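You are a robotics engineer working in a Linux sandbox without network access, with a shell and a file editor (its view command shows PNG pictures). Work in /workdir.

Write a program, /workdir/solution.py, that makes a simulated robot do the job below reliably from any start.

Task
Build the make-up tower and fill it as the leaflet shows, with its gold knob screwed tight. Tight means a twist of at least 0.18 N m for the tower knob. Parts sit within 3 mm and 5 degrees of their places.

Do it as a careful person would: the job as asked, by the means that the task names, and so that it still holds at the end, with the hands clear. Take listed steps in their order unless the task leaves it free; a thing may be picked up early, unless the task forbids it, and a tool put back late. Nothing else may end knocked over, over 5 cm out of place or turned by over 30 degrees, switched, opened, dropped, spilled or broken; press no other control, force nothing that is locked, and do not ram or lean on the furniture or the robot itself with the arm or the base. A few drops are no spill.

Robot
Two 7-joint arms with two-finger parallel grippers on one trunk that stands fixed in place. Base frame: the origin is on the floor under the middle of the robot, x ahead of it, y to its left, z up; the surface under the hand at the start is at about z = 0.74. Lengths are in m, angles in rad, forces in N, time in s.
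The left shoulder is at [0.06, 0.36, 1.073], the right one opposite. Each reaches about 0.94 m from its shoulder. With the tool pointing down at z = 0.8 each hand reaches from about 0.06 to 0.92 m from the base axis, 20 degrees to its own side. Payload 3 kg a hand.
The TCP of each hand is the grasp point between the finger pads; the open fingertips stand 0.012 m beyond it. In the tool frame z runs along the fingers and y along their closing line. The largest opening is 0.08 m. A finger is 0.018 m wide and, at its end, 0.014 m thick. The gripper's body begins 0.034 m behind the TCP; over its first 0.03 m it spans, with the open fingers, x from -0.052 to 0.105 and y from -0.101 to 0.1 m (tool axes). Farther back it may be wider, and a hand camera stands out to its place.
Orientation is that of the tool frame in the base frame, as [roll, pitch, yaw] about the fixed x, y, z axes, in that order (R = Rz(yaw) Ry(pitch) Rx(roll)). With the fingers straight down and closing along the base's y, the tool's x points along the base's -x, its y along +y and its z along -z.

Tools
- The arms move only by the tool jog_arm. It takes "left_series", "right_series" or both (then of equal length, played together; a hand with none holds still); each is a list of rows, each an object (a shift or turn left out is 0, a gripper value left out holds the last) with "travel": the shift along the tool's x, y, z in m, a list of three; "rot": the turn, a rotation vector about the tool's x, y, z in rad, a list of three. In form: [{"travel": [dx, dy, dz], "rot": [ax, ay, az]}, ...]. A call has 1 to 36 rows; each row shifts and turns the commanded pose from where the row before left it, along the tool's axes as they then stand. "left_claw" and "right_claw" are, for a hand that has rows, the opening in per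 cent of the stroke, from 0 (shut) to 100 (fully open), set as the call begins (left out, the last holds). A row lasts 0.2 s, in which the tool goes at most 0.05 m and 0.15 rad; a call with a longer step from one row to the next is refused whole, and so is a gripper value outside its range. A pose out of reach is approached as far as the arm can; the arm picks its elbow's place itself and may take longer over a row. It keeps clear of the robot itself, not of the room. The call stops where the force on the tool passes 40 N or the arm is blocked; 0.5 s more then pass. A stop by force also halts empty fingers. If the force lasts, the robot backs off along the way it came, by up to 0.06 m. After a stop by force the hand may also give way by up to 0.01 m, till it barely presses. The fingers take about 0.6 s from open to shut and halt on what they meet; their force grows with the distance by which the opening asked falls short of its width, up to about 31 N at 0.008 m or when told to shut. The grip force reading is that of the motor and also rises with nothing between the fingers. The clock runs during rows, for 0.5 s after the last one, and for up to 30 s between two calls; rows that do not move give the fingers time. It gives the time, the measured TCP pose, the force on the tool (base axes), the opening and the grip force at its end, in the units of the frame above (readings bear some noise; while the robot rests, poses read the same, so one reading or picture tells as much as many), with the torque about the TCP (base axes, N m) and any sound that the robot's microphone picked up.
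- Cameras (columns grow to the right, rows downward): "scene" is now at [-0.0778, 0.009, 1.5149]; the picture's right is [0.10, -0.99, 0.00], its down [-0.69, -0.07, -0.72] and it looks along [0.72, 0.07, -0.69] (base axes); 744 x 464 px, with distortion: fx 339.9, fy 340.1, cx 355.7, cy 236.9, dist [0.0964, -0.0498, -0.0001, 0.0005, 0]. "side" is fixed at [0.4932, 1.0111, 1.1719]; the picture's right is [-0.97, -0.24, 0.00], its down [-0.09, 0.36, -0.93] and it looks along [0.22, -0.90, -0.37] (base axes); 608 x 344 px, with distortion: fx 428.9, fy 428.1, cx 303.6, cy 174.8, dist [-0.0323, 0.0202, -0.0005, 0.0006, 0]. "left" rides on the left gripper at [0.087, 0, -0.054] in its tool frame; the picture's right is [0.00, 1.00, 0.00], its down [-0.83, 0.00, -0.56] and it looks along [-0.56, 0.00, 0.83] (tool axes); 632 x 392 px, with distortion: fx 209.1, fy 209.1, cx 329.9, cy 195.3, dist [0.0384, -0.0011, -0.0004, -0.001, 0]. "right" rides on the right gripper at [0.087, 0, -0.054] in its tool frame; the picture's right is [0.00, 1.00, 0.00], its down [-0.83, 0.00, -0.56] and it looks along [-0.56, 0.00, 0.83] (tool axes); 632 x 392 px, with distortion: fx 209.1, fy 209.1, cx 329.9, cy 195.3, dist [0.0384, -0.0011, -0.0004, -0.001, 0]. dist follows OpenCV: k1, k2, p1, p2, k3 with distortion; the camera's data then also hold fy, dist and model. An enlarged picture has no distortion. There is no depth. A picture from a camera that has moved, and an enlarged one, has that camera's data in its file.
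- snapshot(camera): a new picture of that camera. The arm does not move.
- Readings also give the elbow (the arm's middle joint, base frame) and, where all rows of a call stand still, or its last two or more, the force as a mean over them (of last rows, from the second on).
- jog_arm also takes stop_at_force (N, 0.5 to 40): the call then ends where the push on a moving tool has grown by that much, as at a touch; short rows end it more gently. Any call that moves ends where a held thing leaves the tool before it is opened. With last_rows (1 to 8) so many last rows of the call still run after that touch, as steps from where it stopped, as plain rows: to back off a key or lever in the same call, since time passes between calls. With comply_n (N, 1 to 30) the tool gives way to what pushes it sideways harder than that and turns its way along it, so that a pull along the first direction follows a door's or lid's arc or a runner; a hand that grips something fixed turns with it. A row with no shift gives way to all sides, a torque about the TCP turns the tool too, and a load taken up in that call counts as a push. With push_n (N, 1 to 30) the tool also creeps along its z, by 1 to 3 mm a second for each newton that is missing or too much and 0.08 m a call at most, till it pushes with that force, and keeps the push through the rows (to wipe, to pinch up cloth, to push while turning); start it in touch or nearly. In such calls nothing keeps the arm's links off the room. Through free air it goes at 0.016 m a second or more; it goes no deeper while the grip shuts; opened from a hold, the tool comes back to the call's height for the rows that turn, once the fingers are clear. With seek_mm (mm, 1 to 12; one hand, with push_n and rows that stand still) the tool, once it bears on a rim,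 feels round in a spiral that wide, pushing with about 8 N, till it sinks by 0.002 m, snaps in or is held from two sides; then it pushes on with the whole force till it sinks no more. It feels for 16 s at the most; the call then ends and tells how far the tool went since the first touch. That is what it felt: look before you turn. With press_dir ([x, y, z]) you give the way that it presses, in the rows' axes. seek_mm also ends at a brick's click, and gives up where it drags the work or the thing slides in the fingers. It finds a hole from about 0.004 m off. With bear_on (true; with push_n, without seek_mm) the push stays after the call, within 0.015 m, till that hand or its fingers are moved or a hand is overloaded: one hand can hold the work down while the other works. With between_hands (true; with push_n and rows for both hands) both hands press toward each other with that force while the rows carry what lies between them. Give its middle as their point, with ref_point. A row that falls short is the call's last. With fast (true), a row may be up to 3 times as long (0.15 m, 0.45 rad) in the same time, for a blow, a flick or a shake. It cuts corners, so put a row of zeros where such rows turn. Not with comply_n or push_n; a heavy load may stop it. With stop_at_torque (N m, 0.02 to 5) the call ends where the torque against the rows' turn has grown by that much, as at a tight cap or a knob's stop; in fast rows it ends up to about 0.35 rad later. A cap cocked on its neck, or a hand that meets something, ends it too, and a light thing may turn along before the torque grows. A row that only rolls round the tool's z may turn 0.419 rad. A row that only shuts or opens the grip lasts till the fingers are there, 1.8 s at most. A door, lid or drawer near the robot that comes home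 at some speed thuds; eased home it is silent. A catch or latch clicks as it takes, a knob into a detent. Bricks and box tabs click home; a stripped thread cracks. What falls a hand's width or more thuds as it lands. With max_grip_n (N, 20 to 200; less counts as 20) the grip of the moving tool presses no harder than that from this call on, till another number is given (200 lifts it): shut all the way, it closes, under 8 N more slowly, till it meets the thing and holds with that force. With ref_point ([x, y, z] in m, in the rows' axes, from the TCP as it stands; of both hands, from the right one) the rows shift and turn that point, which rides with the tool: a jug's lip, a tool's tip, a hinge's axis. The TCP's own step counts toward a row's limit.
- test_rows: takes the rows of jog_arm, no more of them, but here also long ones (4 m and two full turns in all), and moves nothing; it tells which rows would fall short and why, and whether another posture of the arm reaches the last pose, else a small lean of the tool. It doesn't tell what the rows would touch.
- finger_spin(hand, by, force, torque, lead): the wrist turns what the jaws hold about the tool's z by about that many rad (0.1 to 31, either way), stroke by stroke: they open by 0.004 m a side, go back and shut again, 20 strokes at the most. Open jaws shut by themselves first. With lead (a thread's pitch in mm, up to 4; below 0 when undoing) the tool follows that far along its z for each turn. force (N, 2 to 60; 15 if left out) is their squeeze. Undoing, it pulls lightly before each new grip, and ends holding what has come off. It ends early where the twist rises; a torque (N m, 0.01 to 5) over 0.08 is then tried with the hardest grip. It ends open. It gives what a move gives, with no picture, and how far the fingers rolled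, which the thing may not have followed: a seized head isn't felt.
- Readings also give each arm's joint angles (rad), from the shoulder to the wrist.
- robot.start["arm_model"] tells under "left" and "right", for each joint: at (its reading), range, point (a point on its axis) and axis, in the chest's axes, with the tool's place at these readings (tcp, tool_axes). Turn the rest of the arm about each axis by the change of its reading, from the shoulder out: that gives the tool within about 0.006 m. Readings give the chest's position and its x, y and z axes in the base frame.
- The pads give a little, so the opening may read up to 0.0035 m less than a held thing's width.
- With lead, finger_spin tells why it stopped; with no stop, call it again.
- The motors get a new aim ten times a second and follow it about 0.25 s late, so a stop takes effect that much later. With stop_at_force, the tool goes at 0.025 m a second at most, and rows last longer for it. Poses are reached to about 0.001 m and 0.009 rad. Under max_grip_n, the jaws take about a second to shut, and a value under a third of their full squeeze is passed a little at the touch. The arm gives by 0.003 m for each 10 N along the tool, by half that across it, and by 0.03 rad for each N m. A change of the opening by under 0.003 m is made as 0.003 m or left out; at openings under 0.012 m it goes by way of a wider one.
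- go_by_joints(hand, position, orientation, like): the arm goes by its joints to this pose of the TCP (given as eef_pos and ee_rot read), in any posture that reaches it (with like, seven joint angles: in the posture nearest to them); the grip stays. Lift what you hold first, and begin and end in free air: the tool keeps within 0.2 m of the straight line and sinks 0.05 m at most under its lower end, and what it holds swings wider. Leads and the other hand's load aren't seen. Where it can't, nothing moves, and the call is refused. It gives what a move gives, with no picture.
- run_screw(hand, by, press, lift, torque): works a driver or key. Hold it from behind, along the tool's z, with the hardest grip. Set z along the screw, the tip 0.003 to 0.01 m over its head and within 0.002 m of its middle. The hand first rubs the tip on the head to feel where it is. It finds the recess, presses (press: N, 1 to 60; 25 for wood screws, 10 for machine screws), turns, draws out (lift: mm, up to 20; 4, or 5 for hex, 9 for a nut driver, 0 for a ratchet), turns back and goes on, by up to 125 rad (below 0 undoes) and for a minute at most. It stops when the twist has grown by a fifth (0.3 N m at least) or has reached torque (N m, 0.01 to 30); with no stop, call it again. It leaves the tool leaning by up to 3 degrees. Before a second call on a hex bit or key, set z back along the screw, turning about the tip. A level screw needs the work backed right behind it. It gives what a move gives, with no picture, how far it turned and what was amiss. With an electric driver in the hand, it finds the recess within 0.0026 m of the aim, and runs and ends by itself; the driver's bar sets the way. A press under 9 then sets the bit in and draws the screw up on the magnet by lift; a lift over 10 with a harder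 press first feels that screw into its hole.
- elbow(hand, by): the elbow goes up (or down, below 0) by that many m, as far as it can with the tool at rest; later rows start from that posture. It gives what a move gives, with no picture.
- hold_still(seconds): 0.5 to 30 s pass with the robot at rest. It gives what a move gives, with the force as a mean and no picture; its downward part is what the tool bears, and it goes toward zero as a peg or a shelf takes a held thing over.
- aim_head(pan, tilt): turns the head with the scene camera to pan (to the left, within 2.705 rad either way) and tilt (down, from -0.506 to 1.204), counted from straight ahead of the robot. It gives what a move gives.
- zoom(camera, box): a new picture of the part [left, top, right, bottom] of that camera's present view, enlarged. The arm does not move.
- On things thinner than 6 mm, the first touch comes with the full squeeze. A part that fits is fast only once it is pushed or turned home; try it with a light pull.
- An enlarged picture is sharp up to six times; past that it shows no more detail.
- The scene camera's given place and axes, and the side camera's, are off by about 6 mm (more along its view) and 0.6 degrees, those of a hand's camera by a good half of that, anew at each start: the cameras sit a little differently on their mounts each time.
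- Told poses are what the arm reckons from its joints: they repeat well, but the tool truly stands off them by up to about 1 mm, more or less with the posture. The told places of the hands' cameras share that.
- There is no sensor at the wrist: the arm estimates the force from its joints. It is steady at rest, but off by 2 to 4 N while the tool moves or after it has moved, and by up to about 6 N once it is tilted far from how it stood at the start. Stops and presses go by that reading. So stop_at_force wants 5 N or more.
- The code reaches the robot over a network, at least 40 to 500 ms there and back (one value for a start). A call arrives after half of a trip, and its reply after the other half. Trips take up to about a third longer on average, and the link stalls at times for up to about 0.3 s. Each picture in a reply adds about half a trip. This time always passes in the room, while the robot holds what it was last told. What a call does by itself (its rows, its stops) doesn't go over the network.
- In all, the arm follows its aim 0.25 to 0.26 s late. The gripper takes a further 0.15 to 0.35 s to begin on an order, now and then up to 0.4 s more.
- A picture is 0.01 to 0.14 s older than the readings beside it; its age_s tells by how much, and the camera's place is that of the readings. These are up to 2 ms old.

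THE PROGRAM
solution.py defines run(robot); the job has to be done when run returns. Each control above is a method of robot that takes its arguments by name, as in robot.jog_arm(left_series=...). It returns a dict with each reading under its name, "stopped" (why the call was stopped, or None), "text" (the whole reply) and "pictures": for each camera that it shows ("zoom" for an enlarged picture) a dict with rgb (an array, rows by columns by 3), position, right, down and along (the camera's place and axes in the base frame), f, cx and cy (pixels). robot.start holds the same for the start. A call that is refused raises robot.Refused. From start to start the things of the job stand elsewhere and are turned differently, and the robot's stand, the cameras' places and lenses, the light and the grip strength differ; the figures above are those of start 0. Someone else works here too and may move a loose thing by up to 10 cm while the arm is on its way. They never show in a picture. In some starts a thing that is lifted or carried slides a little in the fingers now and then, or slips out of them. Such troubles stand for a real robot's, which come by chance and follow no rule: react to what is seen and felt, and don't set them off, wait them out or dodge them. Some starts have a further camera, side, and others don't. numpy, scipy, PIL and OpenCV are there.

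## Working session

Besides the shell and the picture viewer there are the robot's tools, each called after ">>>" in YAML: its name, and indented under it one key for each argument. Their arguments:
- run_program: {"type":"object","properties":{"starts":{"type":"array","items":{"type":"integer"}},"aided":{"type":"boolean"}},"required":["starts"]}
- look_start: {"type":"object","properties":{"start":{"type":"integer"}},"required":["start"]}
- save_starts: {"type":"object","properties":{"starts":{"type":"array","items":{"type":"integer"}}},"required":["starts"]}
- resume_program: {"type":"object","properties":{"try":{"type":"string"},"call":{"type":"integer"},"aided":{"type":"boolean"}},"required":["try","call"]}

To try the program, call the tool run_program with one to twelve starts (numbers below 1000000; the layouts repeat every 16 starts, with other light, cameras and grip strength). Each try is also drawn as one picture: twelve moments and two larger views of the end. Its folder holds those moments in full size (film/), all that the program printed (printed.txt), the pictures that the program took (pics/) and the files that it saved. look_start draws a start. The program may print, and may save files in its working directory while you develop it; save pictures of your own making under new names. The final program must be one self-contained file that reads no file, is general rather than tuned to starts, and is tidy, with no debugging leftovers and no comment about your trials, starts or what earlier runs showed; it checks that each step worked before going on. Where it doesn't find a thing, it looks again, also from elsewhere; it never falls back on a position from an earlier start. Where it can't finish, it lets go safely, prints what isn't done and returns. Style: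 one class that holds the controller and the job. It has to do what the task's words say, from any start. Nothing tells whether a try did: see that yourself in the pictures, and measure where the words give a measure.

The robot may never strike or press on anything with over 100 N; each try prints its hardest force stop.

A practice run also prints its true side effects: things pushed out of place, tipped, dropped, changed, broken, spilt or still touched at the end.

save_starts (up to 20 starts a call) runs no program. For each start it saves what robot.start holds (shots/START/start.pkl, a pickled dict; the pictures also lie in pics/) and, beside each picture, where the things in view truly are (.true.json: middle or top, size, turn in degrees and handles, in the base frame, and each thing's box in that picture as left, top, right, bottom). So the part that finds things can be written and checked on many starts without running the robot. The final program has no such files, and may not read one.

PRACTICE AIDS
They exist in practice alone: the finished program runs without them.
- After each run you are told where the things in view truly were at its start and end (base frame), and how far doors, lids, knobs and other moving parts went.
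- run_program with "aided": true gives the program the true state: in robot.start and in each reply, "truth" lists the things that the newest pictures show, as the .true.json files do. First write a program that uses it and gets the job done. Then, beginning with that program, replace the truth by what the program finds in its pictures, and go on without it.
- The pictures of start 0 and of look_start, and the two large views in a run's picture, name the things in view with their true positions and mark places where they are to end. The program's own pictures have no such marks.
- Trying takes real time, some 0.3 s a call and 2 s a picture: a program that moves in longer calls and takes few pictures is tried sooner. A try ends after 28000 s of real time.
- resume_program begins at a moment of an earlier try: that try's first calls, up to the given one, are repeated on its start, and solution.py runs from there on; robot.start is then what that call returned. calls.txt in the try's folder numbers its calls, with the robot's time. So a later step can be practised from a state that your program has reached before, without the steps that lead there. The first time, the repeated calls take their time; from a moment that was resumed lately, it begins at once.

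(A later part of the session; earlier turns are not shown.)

View /workdir/runs/002_start0/pics/001_zoom.png

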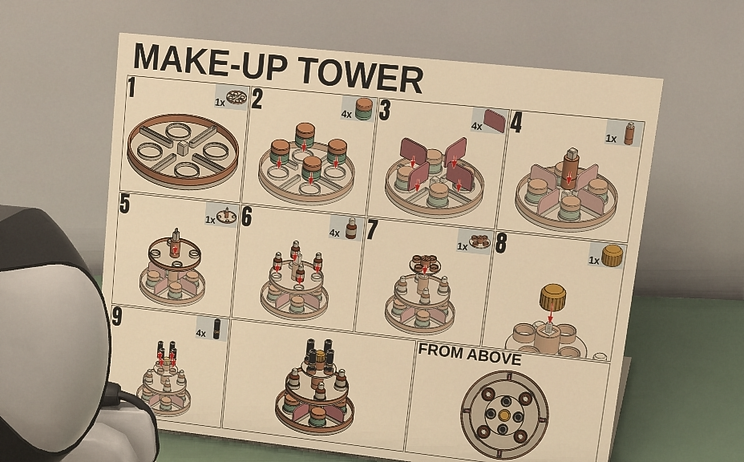

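View /workdir/runs/002_start0/pics/002_zoom.png

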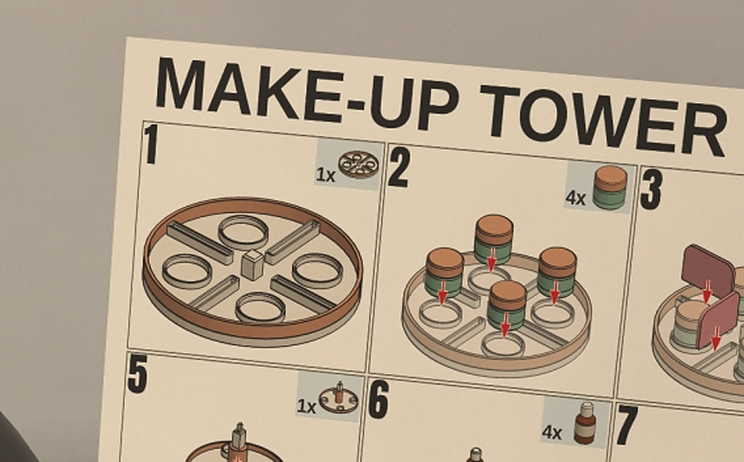

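View /workdir/runs/002_start0/pics/006_zoom.png

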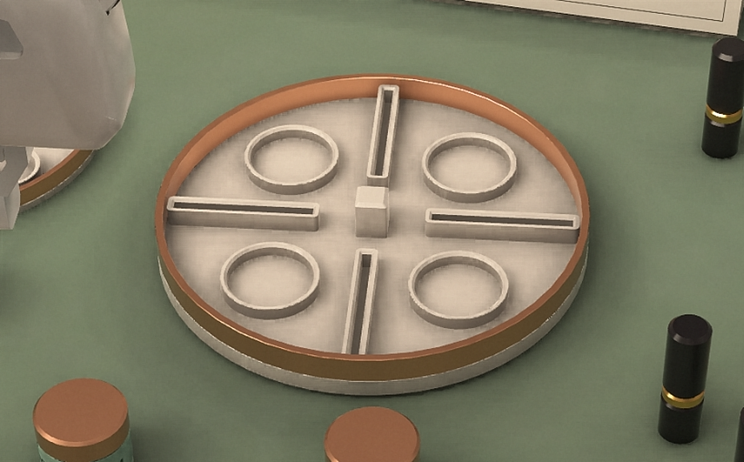

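View /workdir/runs/002_start0/pics/008_zoom.png

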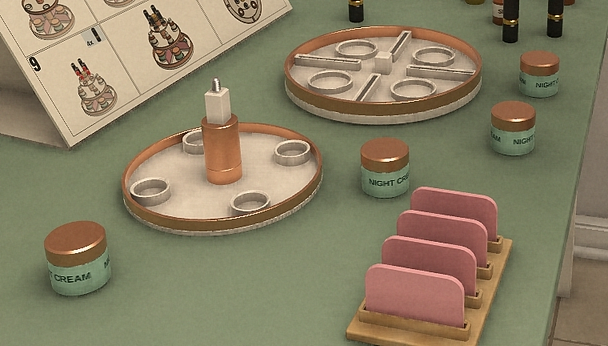

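```bash
cd /workdir; ls shots/1/pics; python3 - <<'EOF'
import pickle, json, numpy as np
from PIL import Image
for g in range(4):
    ims=[Image.open(f'shots/{i}/pics/000_scene.png') for i in range(4*g,4*g+4)]
    W=Image.new('RGB',(744*2,464*2))
    for k,im in enumerate(ims): W.paste(im,((k%2)*744,(k//2)*464))
    W.save(f'/tmp/g{g}.png')
for i in range(16):
    s=pickle.load(open(f'shots/{i}/start.pkl','rb'))
    print(i, list(s['pictures']), s['left_eef_pos'], s['right_eef_pos'], s['chest position'], s['head pan, tilt'], s['pictures']['scene']['rgb'].shape, s['pictures']['scene']['f'], s['pictures']['left']['rgb'].shape, s['pictures']['left']['f'])
    T={}
    import glob
    for f in glob.glob(f'shots/{i}/pics/*.true.json'):
        for t in json.load(open(f))['things']:
            T[(t['name'],tuple(t['centre']))]=t
    for k in sorted(T): 
        t=T[k]; print('    ',t['name'],t['centre'],t['size'],t['yaw'])
EOF
```

```text
000_left.json
000_left.png
000_left.true.json
000_right.json
000_right.png
000_right.true.json
000_scene.json
000_scene.png
000_scene.true.json
000_side.json
000_side.png
000_side.true.json
0 ['scene', 'right', 'left', 'side'] [0.5129, 0.2628, 0.9956] [0.553, -0.2448, 1.0671] [0.0002, -0.0002, 1.0729] [0.103, 0.763] (464, 744, 3) 339.9 (392, 632, 3) 209.1
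     black lipstick [0.661, -0.045, 0.774] [0.02, 0.02, 0.068] 106.0
     black lipstick [0.696, -0.347, 0.774] [0.02, 0.02, 0.068] -21.0
     cream pot [0.606, 0.093, 0.76] [0.043, 0.043, 0.04] -17.0
     cream pot [0.612, 0.227, 0.76] [0.043, 0.043, 0.04] -6.0
     cream pot [0.71, 0.329, 0.76] [0.043, 0.043, 0.04] -41.0
     cream pot [0.895, 0.514, 0.76] [0.043, 0.043, 0.04] 74.0
     divider [0.629, 0.409, 0.771] [0.07, 0.004, 0.046] -2.0
     divider [0.631, 0.444, 0.771] [0.07, 0.004, 0.046] -2.0
     divider [0.632, 0.479, 0.771] [0.07, 0.004, 0.046] -2.0
     divider [0.633, 0.514, 0.771] [0.07, 0.004, 0.046] -2.0
     large tier [0.855, 0.354, 0.791] [0.176, 0.176, 0.103] -90.0
     serum bottle [0.682, -0.106, 0.767] [0.027, 0.027, 0.054] 134.0
     serum bottle [0.835, -0.312, 0.767] [0.027, 0.027, 0.054] -13.0
     small tier [0.935, -0.248, 0.755] [0.098, 0.098, 0.03] -4.0
     tower base [0.778, 0.111, 0.757] [0.22, 0.22, 0.034] -89.0
     tower column [0.656, -0.261, 0.784] [0.032, 0.032, 0.088] -144.0
1 ['scene', 'right', 'left', 'side'] [0.4799, 0.1915, 1.0206] [0.4941, -0.2742, 0.9913] [0.0, 0.0001, 1.0728] [-0.005, 0.763] (464, 744, 3) 321.7 (392, 632, 3) 209.1
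     black lipstick [0.612, -0.149, 0.774] [0.02, 0.02, 0.068] 37.0
     black lipstick [0.807, -0.245, 0.774] [0.02, 0.02, 0.068] -179.0
     cream pot [0.597, -0.025, 0.76] [0.043, 0.043, 0.04] -159.0
     cream pot [0.681, 0.144, 0.76] [0.043, 0.043, 0.04] -35.0
     cream pot [0.716, 0.444, 0.76] [0.043, 0.043, 0.04] 173.0
     cream pot [0.786, 0.105, 0.76] [0.043, 0.043, 0.04] -99.0
     divider [0.65, 0.369, 0.771] [0.07, 0.004, 0.046] 1.0
     divider [0.651, 0.264, 0.771] [0.07, 0.004, 0.046] 1.0
     divider [0.651, 0.299, 0.771] [0.07, 0.004, 0.046] 1.0
     divider [0.651, 0.334, 0.771] [0.07, 0.004, 0.046] 1.0
     large tier [0.828, 0.237, 0.791] [0.176, 0.176, 0.103] -89.0
     serum bottle [0.652, -0.382, 0.767] [0.027, 0.027, 0.054] -75.0
     serum bottle [0.706, -0.375, 0.767] [0.027, 0.027, 0.054] -108.0
     small tier [0.698, -0.547, 0.755] [0.098, 0.098, 0.03] 108.0
     tower base [0.768, -0.069, 0.757] [0.22, 0.22, 0.034] -82.0
     tower column [0.72, -0.31, 0.784] [0.032, 0.032, 0.088] -96.0
2 ['scene', 'right', 'left', 'side'] [0.4952, 0.2755, 1.0207] [0.3913, -0.6178, 0.9862] [-0.0001, -0.0, 1.0731] [0.047, 0.787] (464, 744, 3) 359.6 (392, 632, 3) 209.1
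     black lipstick [0.58, -0.077, 0.774] [0.02, 0.02, 0.068] 152.0
     black lipstick [0.732, -0.312, 0.774] [0.02, 0.02, 0.068] 25.0
     cream pot [0.586, 0.017, 0.76] [0.043, 0.043, 0.04] 168.0
     cream pot [0.586, 0.16, 0.76] [0.043, 0.043, 0.04] -4.0
     cream pot [0.652, 0.307, 0.76] [0.043, 0.043, 0.04] -98.0
     cream pot [0.662, 0.234, 0.76] [0.043, 0.043, 0.04] -74.0
     divider [0.655, 0.51, 0.771] [0.07, 0.004, 0.046] 15.0
     divider [0.664, 0.476, 0.771] [0.07, 0.004, 0.046] 15.0
     divider [0.673, 0.442, 0.771] [0.07, 0.004, 0.046] 15.0
     divider [0.682, 0.408, 0.771] [0.07, 0.004, 0.046] 15.0
     large tier [0.855, 0.305, 0.791] [0.176, 0.176, 0.103] -93.0
     serum bottle [0.656, -0.147, 0.767] [0.027, 0.027, 0.054] 36.0
     serum bottle [0.783, -0.396, 0.767] [0.027, 0.027, 0.054] 172.0
     small tier [0.903, -0.192, 0.755] [0.098, 0.098, 0.03] 82.0
     tower base [0.76, 0.053, 0.757] [0.22, 0.22, 0.034] -78.0
     tower column [0.783, -0.332, 0.784] [0.032, 0.032, 0.088] -59.0
3 ['scene', 'right', 'left', 'side'] [0.5167, 0.1551, 1.0523] [0.493, -0.2474, 1.0844] [0.0001, 0.0001, 1.073] [-0.082, 0.789] (464, 744, 3) 345.2 (392, 632, 3) 209.1
     black lipstick [0.62, -0.409, 0.774] [0.02, 0.02, 0.068] 161.0
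     black lipstick [0.741, -0.426, 0.774] [0.02, 0.02, 0.068] 40.0
     cream pot [0.585, 0.266, 0.76] [0.043, 0.043, 0.04] -91.0
     cream pot [0.6, 0.169, 0.76] [0.043, 0.043, 0.04] -113.0
     cream pot [0.677, 0.11, 0.76] [0.043, 0.043, 0.04] -44.0
     cream pot [0.777, 0.319, 0.76] [0.043, 0.043, 0.04] -102.0
     divider [0.676, 0.34, 0.771] [0.07, 0.004, 0.046] 6.0
     divider [0.68, 0.305, 0.771] [0.07, 0.004, 0.046] 6.0
     divider [0.683, 0.271, 0.771] [0.07, 0.004, 0.046] 6.0
     divider [0.686, 0.236, 0.771] [0.07, 0.004, 0.046] 6.0
     large tier [0.846, 0.178, 0.791] [0.176, 0.176, 0.103] -88.0
     serum bottle [0.615, -0.358, 0.767] [0.027, 0.027, 0.054] -83.0
     serum bottle [0.683, -0.325, 0.767] [0.027, 0.027, 0.054] 155.0
     small tier [0.808, -0.331, 0.755] [0.098, 0.098, 0.03] -177.0
     tower base [0.778, -0.075, 0.757] [0.22, 0.22, 0.034] -105.0
     tower column [0.689, -0.501, 0.784] [0.032, 0.032, 0.088] 34.0
4 ['scene', 'right', 'left', 'side'] [0.5685, 0.2632, 1.0671] [0.5663, -0.1511, 1.0825] [-0.0, 0.0, 1.073] [0.033, 0.77] (464, 744, 3) 363.9 (392, 632, 3) 209.1
     black lipstick [0.632, -0.14, 0.774] [0.02, 0.02, 0.068] 132.0
     black lipstick [0.852, -0.1, 0.774] [0.02, 0.02, 0.068] 16.0
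     cream pot [0.61, 0.29, 0.76] [0.043, 0.043, 0.04] -124.0
     cream pot [0.695, 0.236, 0.76] [0.043, 0.043, 0.04] 165.0
     cream pot [0.703, 0.623, 0.76] [0.043, 0.043, 0.04] -98.0
     cream pot [0.752, 0.483, 0.76] [0.043, 0.043, 0.04] -140.0
     divider [0.637, 0.518, 0.771] [0.07, 0.004, 0.046] 2.0
     divider [0.638, 0.483, 0.771] [0.07, 0.004, 0.046] 2.0
     divider [0.639, 0.448, 0.771] [0.07, 0.004, 0.046] 2.0
     divider [0.64, 0.413, 0.771] [0.07, 0.004, 0.046] 2.0
     large tier [0.84, 0.345, 0.791] [0.176, 0.176, 0.103] -90.0
     serum bottle [0.642, -0.378, 0.767] [0.027, 0.027, 0.054] 155.0
     serum bottle [0.753, -0.404, 0.767] [0.027, 0.027, 0.054] 168.0
     small tier [0.816, -0.233, 0.755] [0.098, 0.098, 0.03] -114.0
     tower base [0.757, 0.067, 0.757] [0.22, 0.22, 0.034] -93.0
     tower column [0.922, -0.27, 0.784] [0.032, 0.032, 0.088] -85.0
5 ['scene', 'right', 'left', 'side'] [0.528, 0.1971, 1.0306] [0.5428, -0.2264, 1.0234] [-0.0001, 0.0002, 1.0729] [0.087, 0.805] (464, 744, 3) 383.4 (392, 632, 3) 209.1
     black lipstick [0.599, -0.336, 0.774] [0.02, 0.02, 0.068] -121.0
     black lipstick [0.62, -0.182, 0.774] [0.02, 0.02, 0.068] -80.0
     cream pot [0.663, 0.537, 0.76] [0.043, 0.043, 0.04] -134.0
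     cream pot [0.744, 0.25, 0.76] [0.043, 0.043, 0.04] -111.0
     cream pot [0.878, 0.152, 0.76] [0.043, 0.043, 0.04] 44.0
     cream pot [0.898, 0.279, 0.76] [0.043, 0.043, 0.04] -115.0
     divider [0.617, 0.35, 0.771] [0.07, 0.004, 0.046] 3.0
     divider [0.618, 0.315, 0.771] [0.07, 0.004, 0.046] 3.0
     divider [0.62, 0.28, 0.771] [0.07, 0.004, 0.046] 3.0
     divider [0.622, 0.245, 0.771] [0.07, 0.004, 0.046] 3.0
     large tier [0.832, 0.429, 0.791] [0.176, 0.176, 0.103] 171.0
     serum bottle [0.725, -0.338, 0.767] [0.027, 0.027, 0.054] -159.0
     serum bottle [0.854, -0.488, 0.767] [0.027, 0.027, 0.054] 14.0
     small tier [0.845, -0.253, 0.755] [0.098, 0.098, 0.03] -99.0
     tower base [0.663, 0.01, 0.757] [0.22, 0.22, 0.034] -130.0
     tower column [0.658, -0.276, 0.784] [0.032, 0.032, 0.088] -14.0
6 ['scene', 'right', 'left', 'side'] [0.6034, 0.3368, 1.0407] [0.534, -0.1642, 1.0596] [0.0, -0.0001, 1.0731] [0.187, 0.787] (464, 744, 3) 342.4 (392, 632, 3) 209.1
     black lipstick [0.591, 0.08, 0.774] [0.02, 0.02, 0.068] 53.0
     black lipstick [0.867, -0.299, 0.774] [0.02, 0.02, 0.068] 97.0
     cream pot [0.586, 0.018, 0.76] [0.043, 0.043, 0.04] 100.0
     cream pot [0.598, 0.266, 0.76] [0.043, 0.043, 0.04] 73.0
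     cream pot [0.708, 0.29, 0.76] [0.043, 0.043, 0.04] -63.0
     cream pot [0.8, 0.494, 0.76] [0.043, 0.043, 0.04] -145.0
     divider [0.62, 0.559, 0.771] [0.07, 0.004, 0.046] 32.0
     divider [0.639, 0.529, 0.771] [0.07, 0.004, 0.046] 32.0
     divider [0.657, 0.499, 0.771] [0.07, 0.004, 0.046] 32.0
     divider [0.676, 0.47, 0.771] [0.07, 0.004, 0.046] 32.0
     large tier [0.844, 0.312, 0.791] [0.176, 0.176, 0.103] -88.0
     serum bottle [0.721, -0.11, 0.767] [0.027, 0.027, 0.054] 31.0
     serum bottle [0.777, -0.201, 0.767] [0.027, 0.027, 0.054] -20.0
     small tier [0.894, -0.138, 0.755] [0.098, 0.098, 0.03] -7.0
     tower base [0.786, 0.076, 0.757] [0.22, 0.22, 0.034] -100.0
     tower column [0.926, -0.266, 0.784] [0.032, 0.032, 0.088] 31.0
7 ['scene', 'right', 'left', 'side'] [0.4417, 0.2638, 0.9982] [0.6326, -0.2591, 0.9814] [0.0, 0.0001, 1.0729] [0.15, 0.787] (464, 744, 3) 382.9 (392, 632, 3) 209.1
     black lipstick [0.645, -0.051, 0.774] [0.02, 0.02, 0.068] -3.0
     black lipstick [0.712, -0.194, 0.774] [0.02, 0.02, 0.068] 125.0
     cream pot [0.575, 0.309, 0.76] [0.043, 0.043, 0.04] -71.0
     cream pot [0.618, 0.394, 0.76] [0.043, 0.043, 0.04] -115.0
     cream pot [0.706, 0.305, 0.76] [0.043, 0.043, 0.04] -47.0
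     cream pot [0.801, 0.33, 0.76] [0.043, 0.043, 0.04] -89.0
     divider [0.642, 0.568, 0.771] [0.07, 0.004, 0.046] 14.0
     divider [0.651, 0.534, 0.771] [0.07, 0.004, 0.046] 14.0
     divider [0.659, 0.5, 0.771] [0.07, 0.004, 0.046] 14.0
     divider [0.667, 0.466, 0.771] [0.07, 0.004, 0.046] 14.0
     large tier [0.944, 0.491, 0.791] [0.176, 0.176, 0.103] 110.0
     serum bottle [0.696, -0.315, 0.767] [0.027, 0.027, 0.054] 159.0
     serum bottle [0.853, -0.341, 0.767] [0.027, 0.027, 0.054] 139.0
     small tier [0.876, -0.107, 0.755] [0.098, 0.098, 0.03] -64.0
     tower base [0.769, 0.129, 0.757] [0.22, 0.22, 0.034] -87.0
     tower column [0.595, 0.109, 0.784] [0.032, 0.032, 0.088] -68.0
8 ['scene', 'right', 'left', 'side'] [0.5669, 0.1488, 1.0792] [0.5421, -0.2401, 1.0148] [-0.0, 0.0001, 1.0729] [-0.017, 0.747] (464, 744, 3) 349.4 (392, 632, 3) 209.1
     black lipstick [0.711, -0.253, 0.774] [0.02, 0.02, 0.068] -134.0
     black lipstick [0.872, -0.466, 0.774] [0.02, 0.02, 0.068] -132.0
     cream pot [0.628, -0.06, 0.76] [0.043, 0.043, 0.04] -58.0
     cream pot [0.65, 0.075, 0.76] [0.043, 0.043, 0.04] 74.0
     cream pot [0.696, 0.205, 0.76] [0.043, 0.043, 0.04] -13.0
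     cream pot [0.804, 0.39, 0.76] [0.043, 0.043, 0.04] 43.0
     divider [0.671, 0.401, 0.771] [0.07, 0.004, 0.046] 1.0
     divider [0.672, 0.331, 0.771] [0.07, 0.004, 0.046] 1.0
     divider [0.672, 0.366, 0.771] [0.07, 0.004, 0.046] 1.0
     divider [0.673, 0.296, 0.771] [0.07, 0.004, 0.046] 1.0
     large tier [0.84, 0.245, 0.791] [0.176, 0.176, 0.103] -90.0
     serum bottle [0.624, -0.27, 0.767] [0.027, 0.027, 0.054] -66.0
     serum bottle [0.666, -0.17, 0.767] [0.027, 0.027, 0.054] -135.0
     small tier [0.944, -0.297, 0.755] [0.098, 0.098, 0.03] -86.0
     tower base [0.82, -0.022, 0.757] [0.22, 0.22, 0.034] -94.0
     tower column [0.648, -0.354, 0.784] [0.032, 0.032, 0.088] -28.0
9 ['scene', 'right', 'left', 'side'] [0.639, 0.2357, 0.9892] [0.6027, -0.1926, 1.0303] [-0.0, 0.0001, 1.0729] [0.066, 0.752] (464, 744, 3) 372.5 (392, 632, 3) 209.1
     black lipstick [0.695, -0.337, 0.774] [0.02, 0.02, 0.068] 178.0
     black lipstick [0.74, -0.34, 0.774] [0.02, 0.02, 0.068] 75.0
     cream pot [0.571, 0.347, 0.76] [0.043, 0.043, 0.04] -4.0
     cream pot [0.621, 0.169, 0.76] [0.043, 0.043, 0.04] -53.0
     cream pot [0.707, 0.291, 0.76] [0.043, 0.043, 0.04] -102.0
     cream pot [0.824, 0.466, 0.76] [0.043, 0.043, 0.04] -9.0
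     divider [0.659, 0.37, 0.771] [0.07, 0.004, 0.046] -5.0
     divider [0.662, 0.405, 0.771] [0.07, 0.004, 0.046] -5.0
     divider [0.665, 0.44, 0.771] [0.07, 0.004, 0.046] -5.0
     divider [0.668, 0.475, 0.771] [0.07, 0.004, 0.046] -5.0
     large tier [0.84, 0.295, 0.791] [0.176, 0.176, 0.103] -90.0
     serum bottle [0.627, -0.315, 0.767] [0.027, 0.027, 0.054] 80.0
     serum bottle [0.7, -0.264, 0.767] [0.027, 0.027, 0.054] 54.0
     small tier [0.813, -0.231, 0.755] [0.098, 0.098, 0.03] 118.0
     tower base [0.803, 0.048, 0.757] [0.22, 0.22, 0.034] -81.0
     tower column [0.643, -0.141, 0.784] [0.032, 0.032, 0.088] 57.0
10 ['scene', 'right', 'left', 'side'] [0.5936, 0.1936, 1.0422] [0.5327, -0.2822, 1.0642] [-0.0001, 0.0001, 1.0729] [0.012, 0.782] (464, 744, 3) 313.9 (392, 632, 3) 209.1
     black lipstick [0.599, -0.253, 0.774] [0.02, 0.02, 0.068] 93.0
     black lipstick [0.751, -0.573, 0.774] [0.02, 0.02, 0.068] 144.0
     cream pot [0.613, 0.062, 0.76] [0.043, 0.043, 0.04] -70.0
     cream pot [0.627, 0.148, 0.76] [0.043, 0.043, 0.04] -85.0
     cream pot [0.697, 0.12, 0.76] [0.043, 0.043, 0.04] 42.0
     cream pot [0.813, 0.437, 0.76] [0.043, 0.043, 0.04] 73.0
     divider [0.677, 0.371, 0.771] [0.07, 0.004, 0.046] 1.0
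     divider [0.678, 0.301, 0.771] [0.07, 0.004, 0.046] 1.0
     divider [0.678, 0.336, 0.771] [0.07, 0.004, 0.046] 1.0
     divider [0.679, 0.266, 0.771] [0.07, 0.004, 0.046] 1.0
     large tier [0.841, 0.214, 0.791] [0.176, 0.176, 0.103] -86.0
     serum bottle [0.643, -0.073, 0.767] [0.027, 0.027, 0.054] 85.0
     serum bottle [0.823, -0.391, 0.767] [0.027, 0.027, 0.054] -82.0
     small tier [0.92, -0.381, 0.755] [0.098, 0.098, 0.03] -92.0
     tower base [0.794, -0.092, 0.757] [0.22, 0.22, 0.034] 85.0
     tower column [0.635, -0.173, 0.784] [0.032, 0.032, 0.088] 24.0
11 ['scene', 'right', 'left', 'side'] [0.5192, 0.198, 1.0003] [0.5263, -0.1772, 1.0599] [-0.0002, -0.0001, 1.0731] [0.009, 0.764] (464, 744, 3) 320.8 (392, 632, 3) 209.1
     black lipstick [0.727, -0.185, 0.774] [0.02, 0.02, 0.068] 138.0
     black lipstick [0.863, -0.404, 0.774] [0.02, 0.02, 0.068] -29.0
     cream pot [0.61, -0.15, 0.76] [0.043, 0.043, 0.04] 92.0
     cream pot [0.612, 0.263, 0.76] [0.043, 0.043, 0.04] -179.0
     cream pot [0.617, 0.179, 0.76] [0.043, 0.043, 0.04] 91.0
     cream pot [0.779, 0.47, 0.76] [0.043, 0.043, 0.04] 86.0
     divider [0.699, 0.243, 0.771] [0.07, 0.004, 0.046] -1.0
     divider [0.7, 0.278, 0.771] [0.07, 0.004, 0.046] -1.0
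     divider [0.701, 0.313, 0.771] [0.07, 0.004, 0.046] -1.0
     divider [0.702, 0.348, 0.771] [0.07, 0.004, 0.046] -1.0
     large tier [0.858, 0.252, 0.791] [0.176, 0.176, 0.103] -88.0
     serum bottle [0.621, -0.068, 0.767] [0.027, 0.027, 0.054] -105.0
     serum bottle [0.734, -0.347, 0.767] [0.027, 0.027, 0.054] -47.0
     small tier [0.851, -0.309, 0.755] [0.098, 0.098, 0.03] 7.0
     tower base [0.802, -0.001, 0.757] [0.22, 0.22, 0.034] 110.0
     tower column [0.897, -0.207, 0.784] [0.032, 0.032, 0.088] 50.0
12 ['scene', 'right', 'left', 'side'] [0.5227, 0.2978, 1.0612] [0.6649, -0.1942, 1.0842] [-0.0002, -0.0001, 1.0731] [0.005, 0.778] (464, 744, 3) 335.1 (392, 632, 3) 209.1
     black lipstick [0.733, -0.341, 0.774] [0.02, 0.02, 0.068] -99.0
     black lipstick [0.821, -0.22, 0.774] [0.02, 0.02, 0.068] -6.0
     cream pot [0.598, 0.215, 0.76] [0.043, 0.043, 0.04] -67.0
     cream pot [0.605, 0.432, 0.76] [0.043, 0.043, 0.04] 51.0
     cream pot [0.631, 0.128, 0.76] [0.043, 0.043, 0.04] -76.0
     cream pot [0.648, 0.519, 0.76] [0.043, 0.043, 0.04] 27.0
     divider [0.737, 0.434, 0.771] [0.07, 0.004, 0.046] -1.0
     divider [0.738, 0.469, 0.771] [0.07, 0.004, 0.046] -1.0
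     divider [0.739, 0.504, 0.771] [0.07, 0.004, 0.046] -1.0
     divider [0.74, 0.539, 0.771] [0.07, 0.004, 0.046] -1.0
     large tier [0.84, 0.306, 0.791] [0.176, 0.176, 0.103] 89.0
     serum bottle [0.674, -0.226, 0.767] [0.027, 0.027, 0.054] -90.0
     serum bottle [0.868, -0.401, 0.767] [0.027, 0.027, 0.054] -98.0
     small tier [0.903, -0.234, 0.755] [0.098, 0.098, 0.03] -88.0
     tower base [0.811, 0.016, 0.757] [0.22, 0.22, 0.034] -89.0
     tower column [0.745, -0.152, 0.784] [0.032, 0.032, 0.088] 148.0
13 ['scene', 'right', 'left', 'side'] [0.4786, 0.2662, 1.0865] [0.5371, -0.1204, 1.0124] [0.0001, -0.0001, 1.0731] [0.11, 0.778] (464, 744, 3) 327.0 (392, 632, 3) 209.1
     black lipstick [0.597, -0.181, 0.774] [0.02, 0.02, 0.068] 35.0
     black lipstick [0.642, -0.137, 0.774] [0.02, 0.02, 0.068] 176.0
     cream pot [0.597, -0.038, 0.76] [0.043, 0.043, 0.04] -169.0
     cream pot [0.597, 0.376, 0.76] [0.043, 0.043, 0.04] -152.0
     cream pot [0.655, 0.657, 0.76] [0.043, 0.043, 0.04] 85.0
     cream pot [0.668, 0.292, 0.76] [0.043, 0.043, 0.04] -108.0
     divider [0.713, 0.554, 0.771] [0.07, 0.004, 0.046] 29.0
     divider [0.73, 0.524, 0.771] [0.07, 0.004, 0.046] 29.0
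     divider [0.747, 0.493, 0.771] [0.07, 0.004, 0.046] 29.0
     divider [0.764, 0.463, 0.771] [0.07, 0.004, 0.046] 29.0
     large tier [0.817, 0.307, 0.791] [0.176, 0.176, 0.103] -94.0
     serum bottle [0.72, -0.125, 0.767] [0.027, 0.027, 0.054] 10.0
     serum bottle [0.745, -0.373, 0.767] [0.027, 0.027, 0.054] 82.0
     small tier [0.813, -0.198, 0.755] [0.098, 0.098, 0.03] -85.0
     tower base [0.813, 0.067, 0.757] [0.22, 0.22, 0.034] -83.0
     tower column [0.682, -0.286, 0.784] [0.032, 0.032, 0.088] -139.0
14 ['scene', 'right', 'left', 'side'] [0.5855, 0.2142, 1.0322] [0.5748, -0.2673, 0.9997] [0.0, 0.0001, 1.073] [0.061, 0.798] (464, 744, 3) 312.1 (392, 632, 3) 209.1
     black lipstick [0.588, 0.048, 0.774] [0.02, 0.02, 0.068] -115.0
     black lipstick [0.783, -0.297, 0.774] [0.02, 0.02, 0.068] -139.0
     cream pot [0.553, -0.034, 0.76] [0.043, 0.043, 0.04] 128.0
     cream pot [0.593, 0.238, 0.76] [0.043, 0.043, 0.04] 57.0
     cream pot [0.597, 0.169, 0.76] [0.043, 0.043, 0.04] -87.0
     cream pot [0.69, 0.177, 0.76] [0.043, 0.043, 0.04] -47.0
     divider [0.634, 0.423, 0.771] [0.07, 0.004, 0.046] 22.0
     divider [0.647, 0.391, 0.771] [0.07, 0.004, 0.046] 22.0
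     divider [0.661, 0.359, 0.771] [0.07, 0.004, 0.046] 22.0
     divider [0.674, 0.326, 0.771] [0.07, 0.004, 0.046] 22.0
     large tier [0.906, 0.272, 0.791] [0.176, 0.176, 0.103] -148.0
     serum bottle [0.735, -0.245, 0.767] [0.027, 0.027, 0.054] -149.0
     serum bottle [0.763, -0.408, 0.767] [0.027, 0.027, 0.054] 139.0
     small tier [0.88, -0.278, 0.755] [0.098, 0.098, 0.03] -73.0
     tower base [0.75, 0.006, 0.757] [0.22, 0.22, 0.034] -95.0
     tower column [0.626, -0.272, 0.784] [0.032, 0.032, 0.088] 160.0
15 ['scene', 'right', 'left', 'side'] [0.5187, 0.2057, 0.9965] [0.4914, -0.2315, 1.0058] [-0.0002, -0.0, 1.0729] [0.017, 0.763] (464, 744, 3) 346.4 (392, 632, 3) 209.1
     black lipstick [0.676, -0.13, 0.774] [0.02, 0.02, 0.068] 171.0
     black lipstick [0.688, -0.281, 0.774] [0.02, 0.02, 0.068] 151.0
     cream pot [0.596, 0.306, 0.76] [0.043, 0.043, 0.04] 76.0
     cream pot [0.631, 0.159, 0.76] [0.043, 0.043, 0.04] 47.0
     cream pot [0.71, 0.327, 0.76] [0.043, 0.043, 0.04] -93.0
     cream pot [0.886, 0.466, 0.76] [0.043, 0.043, 0.04] -72.0
     divider [0.621, 0.498, 0.771] [0.07, 0.004, 0.046] 27.0
     divider [0.637, 0.467, 0.771] [0.07, 0.004, 0.046] 27.0
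     divider [0.653, 0.436, 0.771] [0.07, 0.004, 0.046] 27.0
     divider [0.669, 0.404, 0.771] [0.07, 0.004, 0.046] 27.0
     large tier [0.845, 0.317, 0.791] [0.176, 0.176, 0.103] 177.0
     serum bottle [0.738, -0.207, 0.767] [0.027, 0.027, 0.054] -26.0
     serum bottle [0.79, -0.447, 0.767] [0.027, 0.027, 0.054] 16.0
     small tier [0.906, -0.253, 0.755] [0.098, 0.098, 0.03] -20.0
     tower base [0.804, 0.08, 0.757] [0.22, 0.22, 0.034] -80.0
     tower column [0.615, -0.059, 0.784] [0.032, 0.032, 0.088] 24.0
```

View /tmp/g0.png

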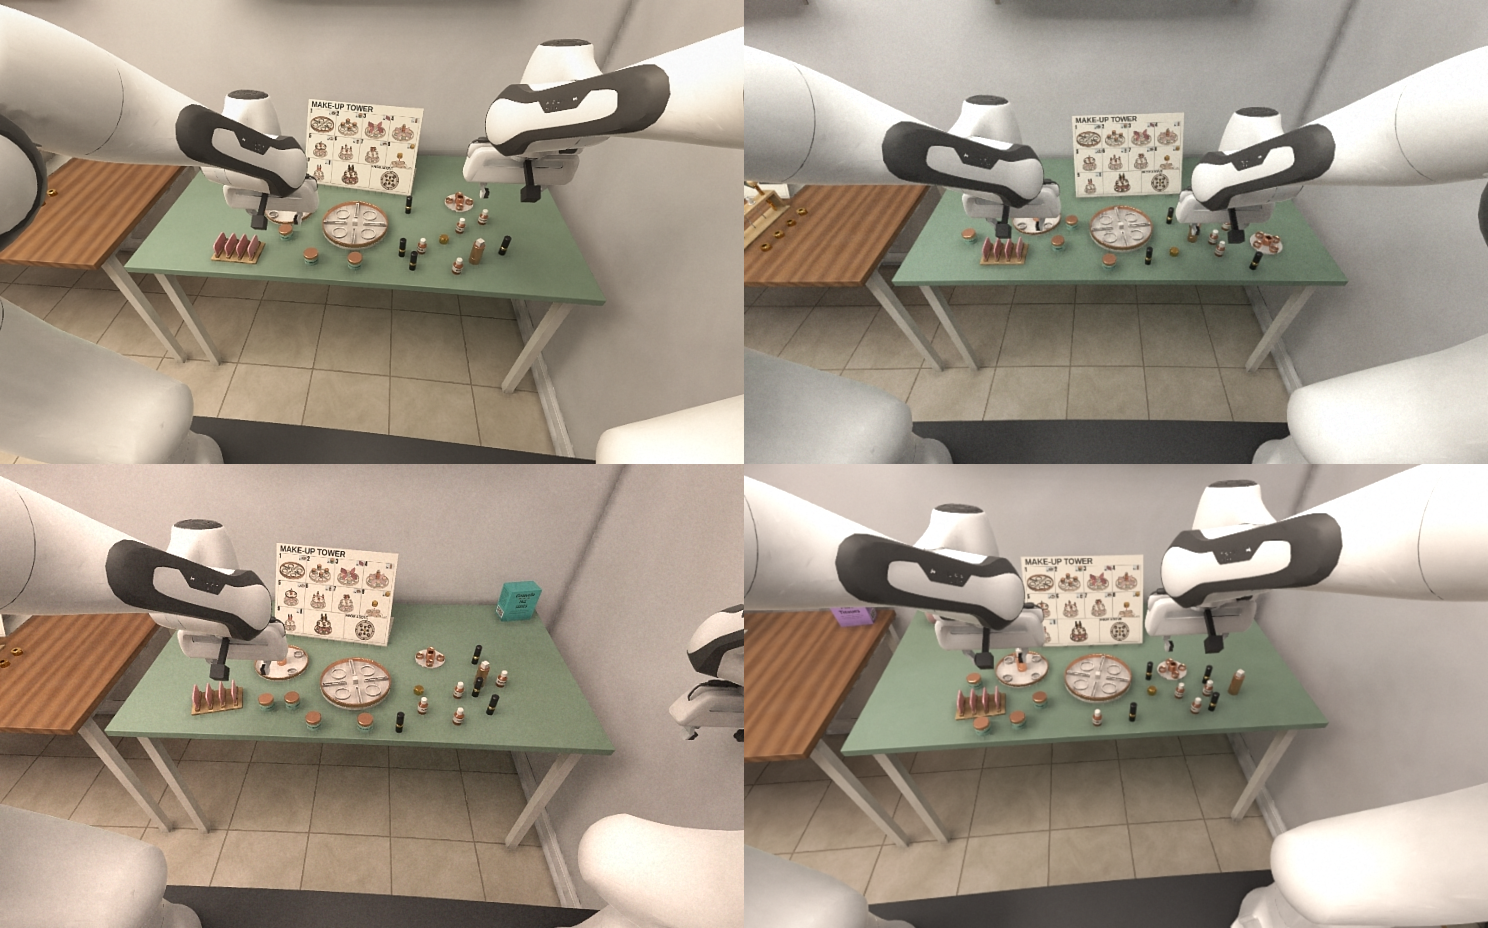

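View /tmp/g1.png

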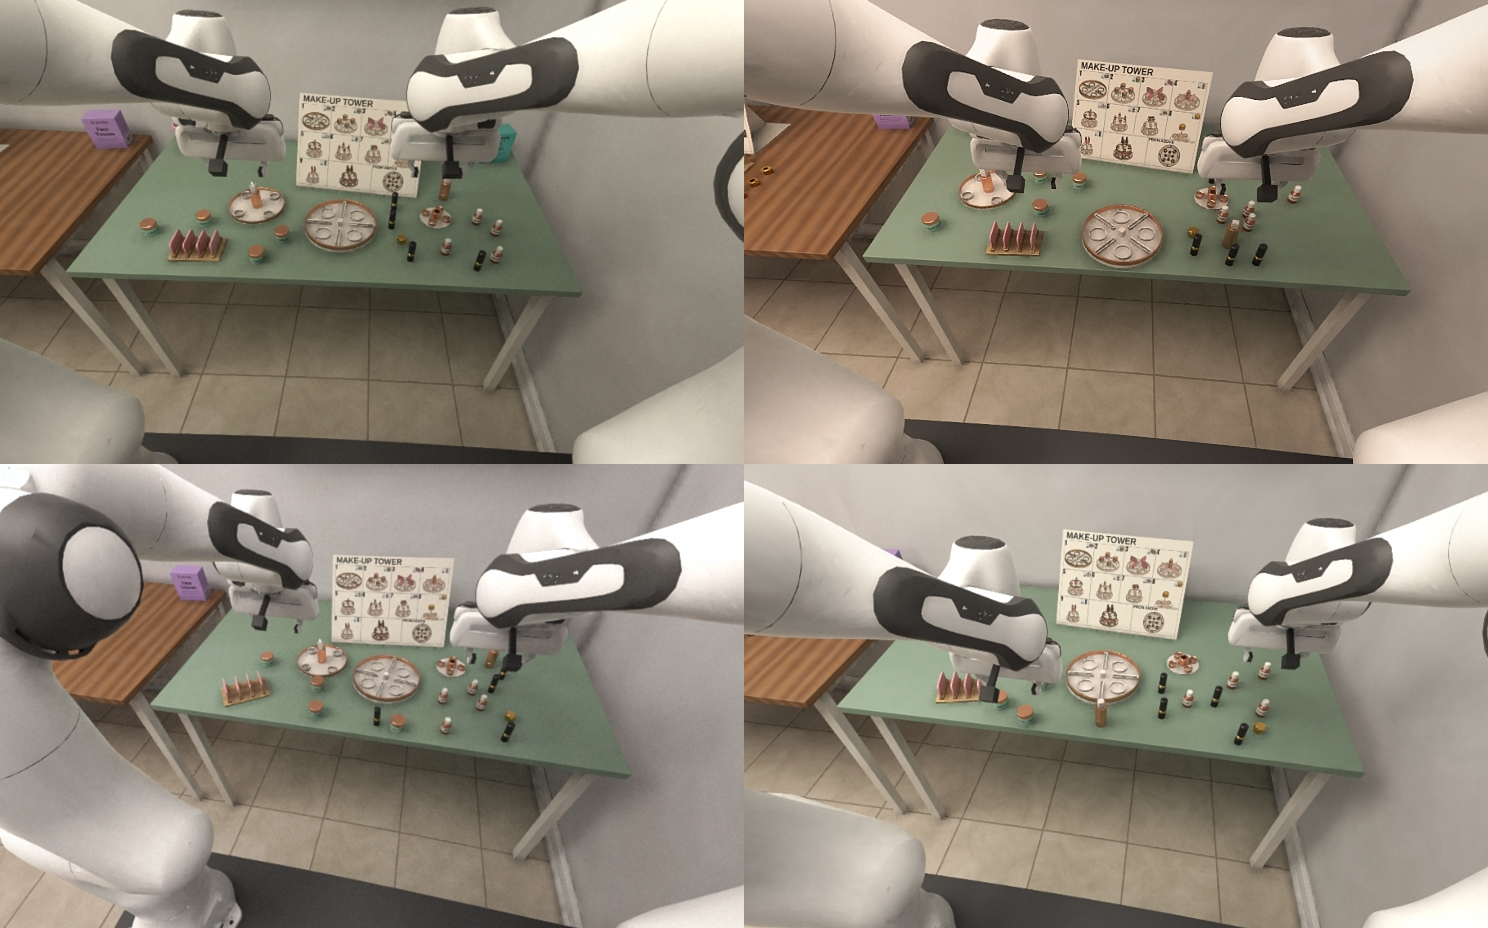

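View /tmp/g2.png

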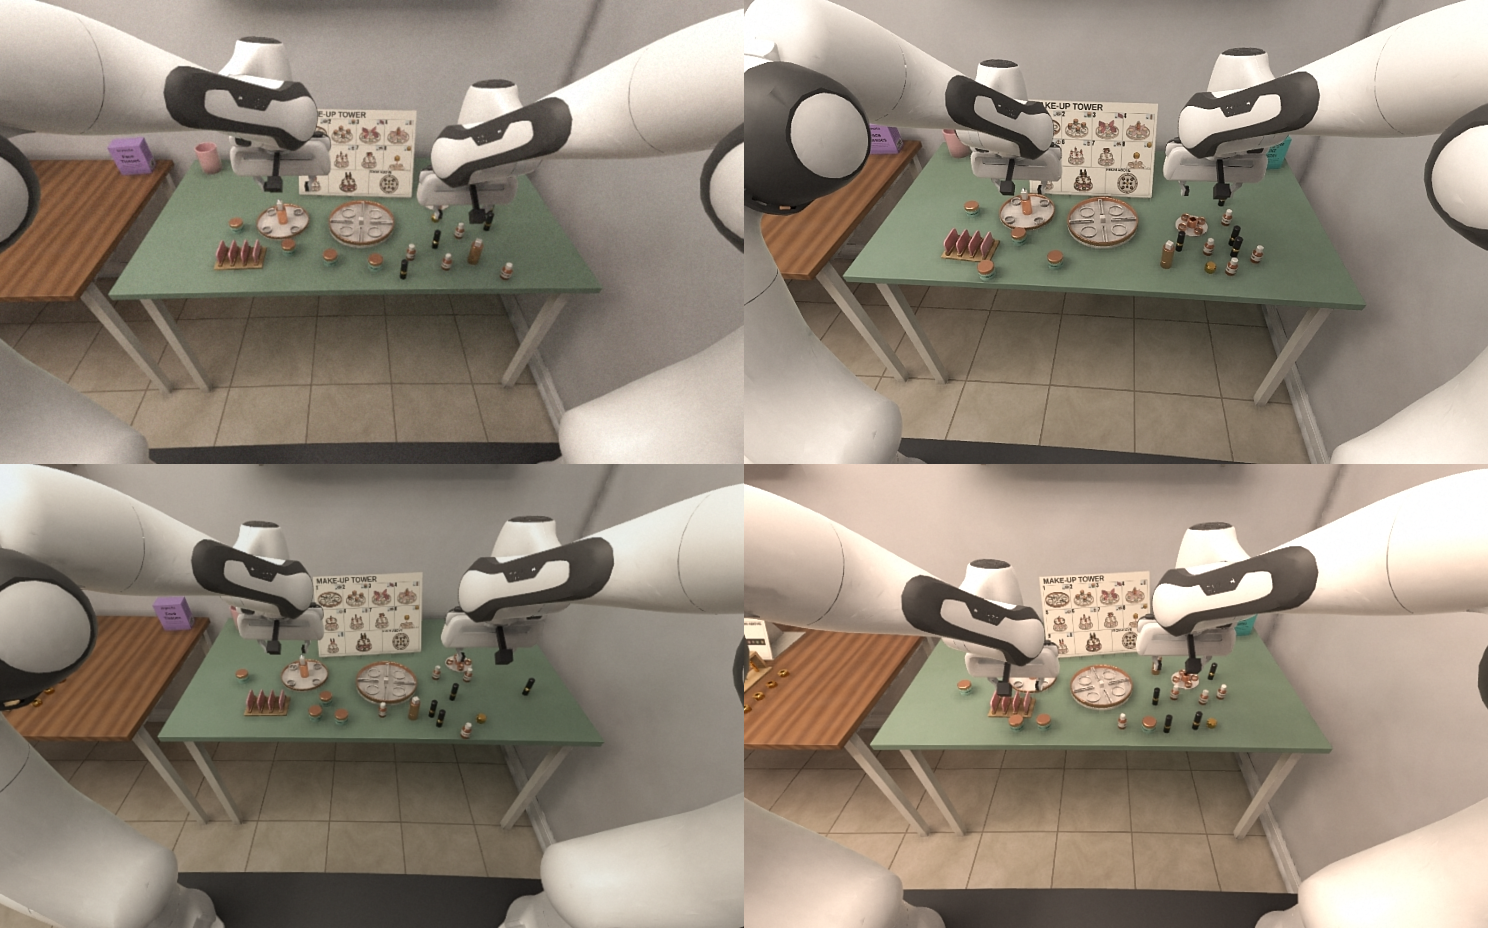

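View /tmp/g3.png

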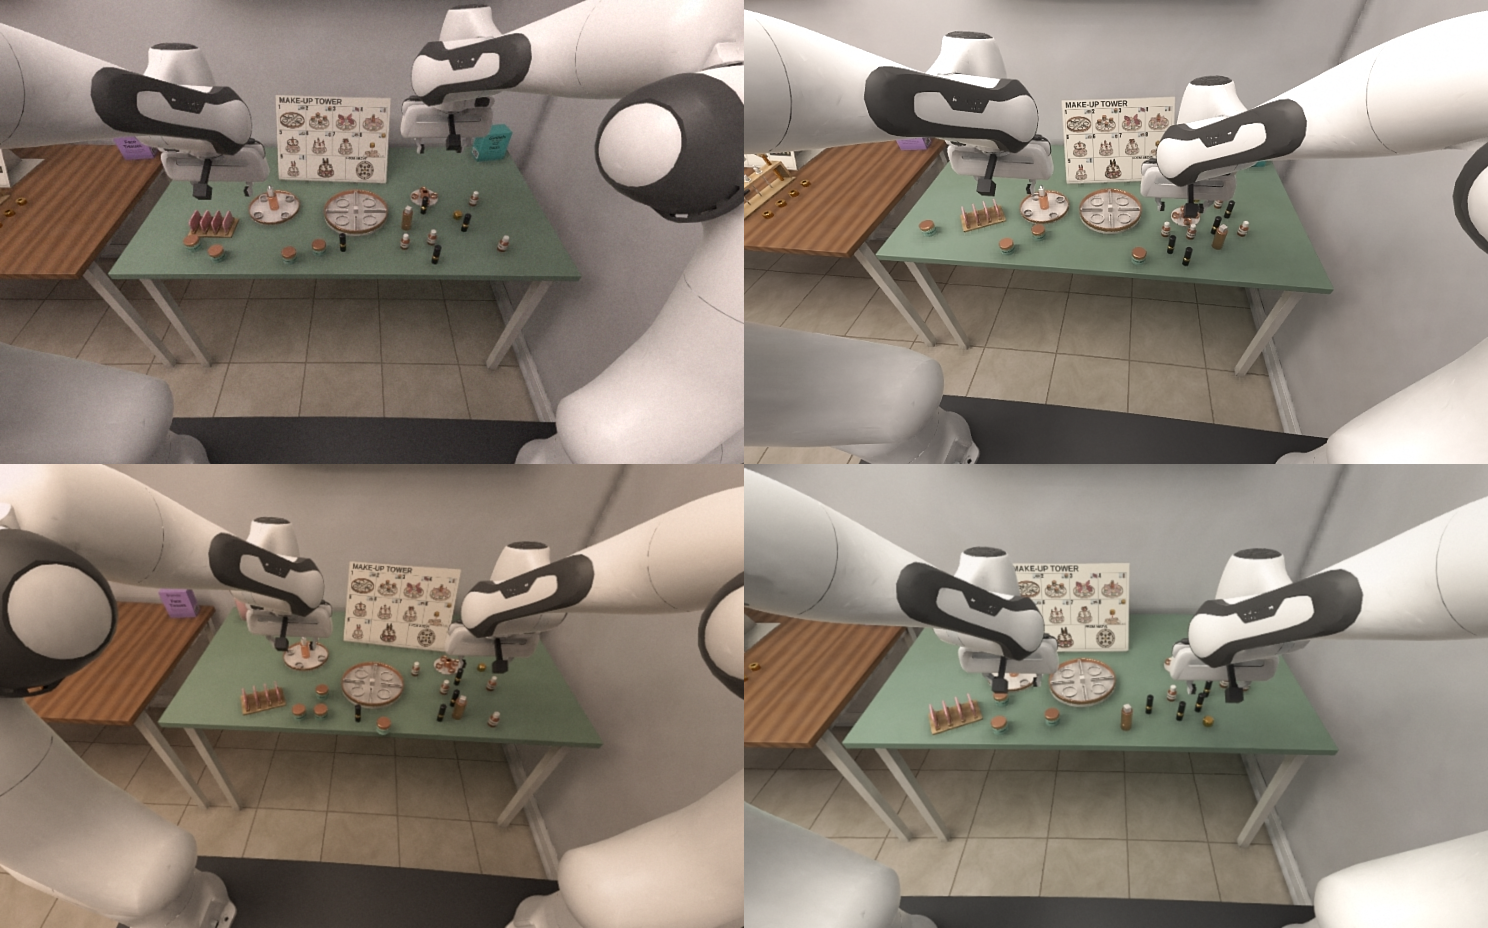

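```bash
cd /workdir; cat > solution.py <<'EOF'
import numpy as np, time
from scipy.spatial.transform import Rotation as Rot
def pose(r,h):
    return np.array(r[h+'_eef_pos']), Rot.from_euler('xyz', r[h+'_ee_rot']).as_matrix()
def rows_to(p,R,p1,R1,step=0.045,ang=0.14):
    rv=Rot.from_matrix(R.T@R1).as_rotvec()
    n=max(1,int(np.ceil(max(np.linalg.norm(p1-p)/step,np.linalg.norm(rv)/ang))))
    out=[]
    for i in range(n):
        Ri=R@Rot.from_rotvec(rv*i/n).as_matrix()
        out.append(dict(travel=(Ri.T@(p1-p)/n).tolist(),rot=(rv/n).tolist()))
    return out
D=np.diag([-1.,1,-1])
def ori(yaw,tilt):
    return Rot.from_euler('z',yaw).as_matrix()@Rot.from_euler('y',-tilt).as_matrix()@D
def run(robot):
    r=robot.start
    p,R=pose(r,'left')
    for tgt,yaw,tilt in [((0.78,0.11,0.78),0,0),((0.82,0.0,0.78),0,0),((0.86,0.36,0.78),0,0),((0.88,0.36,0.78),0,0),((0.93,0.36,0.78),0,0.5),((0.95,0.36,0.78),0,0.8),((0.7,0.0,0.78),0,0),((0.7,-0.1,0.78),0,0)]:
        t=robot.test_rows(left_series=rows_to(p,R,np.array(tgt),ori(yaw,tilt)))
        print(tgt,yaw,tilt,{k:v for k,v in t.items()})
    t0=time.time()
    r=robot.jog_arm(left_series=rows_to(p,R,np.array([0.72,0.11,0.90]),ori(-0.3,0.3)))
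    print(time.time()-t0, r['text'], list(r['pictures']), list(r))
    t0=time.time()
    r=robot.snapshot(camera='left')
    print(time.time()-t0, r['text'], list(r['pictures']), list(r))
    print({k:(v if k!='rgb' else v.shape) for k,v in r['pictures']['left'].items()})
    t0=time.time()
    r=robot.zoom(camera='left',box=[230,130,430,254])
    print(time.time()-t0, r['text'], list(r['pictures']), list(r))
    print({k:(v if k!='rgb' else v.shape) for k,v in r['pictures']['zoom'].items()})
    t0=time.time()
    r=robot.zoom(camera='left',box=[0,0,632,392])
    print(time.time()-t0, r['text'], list(r['pictures']), list(r))
    print({k:(v if k!='rgb' else v.shape) for k,v in r['pictures']['zoom'].items()})
    t0=time.time()
    r=robot.zoom(camera='left',box=[280,100,380,300])
    print(time.time()-t0, r['text'], list(r['pictures']), list(r))
    print({k:(v if k!='rgb' else v.shape) for k,v in r['pictures']['zoom'].items()})
    t0=time.time()
    r=robot.hold_still(seconds=1)
    print(time.time()-t0, r['text'], list(r['pictures']), list(r))
    p,R=pose(r,'left')
    t0=time.time()
    r=robot.go_by_joints(hand='left',position=[0.76,0.33,0.92],orientation=Rot.from_matrix(ori(0,0.3)).as_euler('xyz').tolist())
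    print(time.time()-t0, r['text'], list(r['pictures']), list(r))
    r=robot.zoom(camera='left',box=[200,130,460,290])
    r=robot.go_by_joints(hand='right',position=[0.84,-0.25,0.86],orientation=Rot.from_matrix(ori(0,0.6)).as_euler('xyz').tolist())
    print(time.time()-t0, r['text'], list(r['pictures']), list(r))
    r=robot.snapshot(camera='right')
    r=robot.zoom(camera='right',box=[230,130,430,254])
EOF
```

```text
(no output)
```

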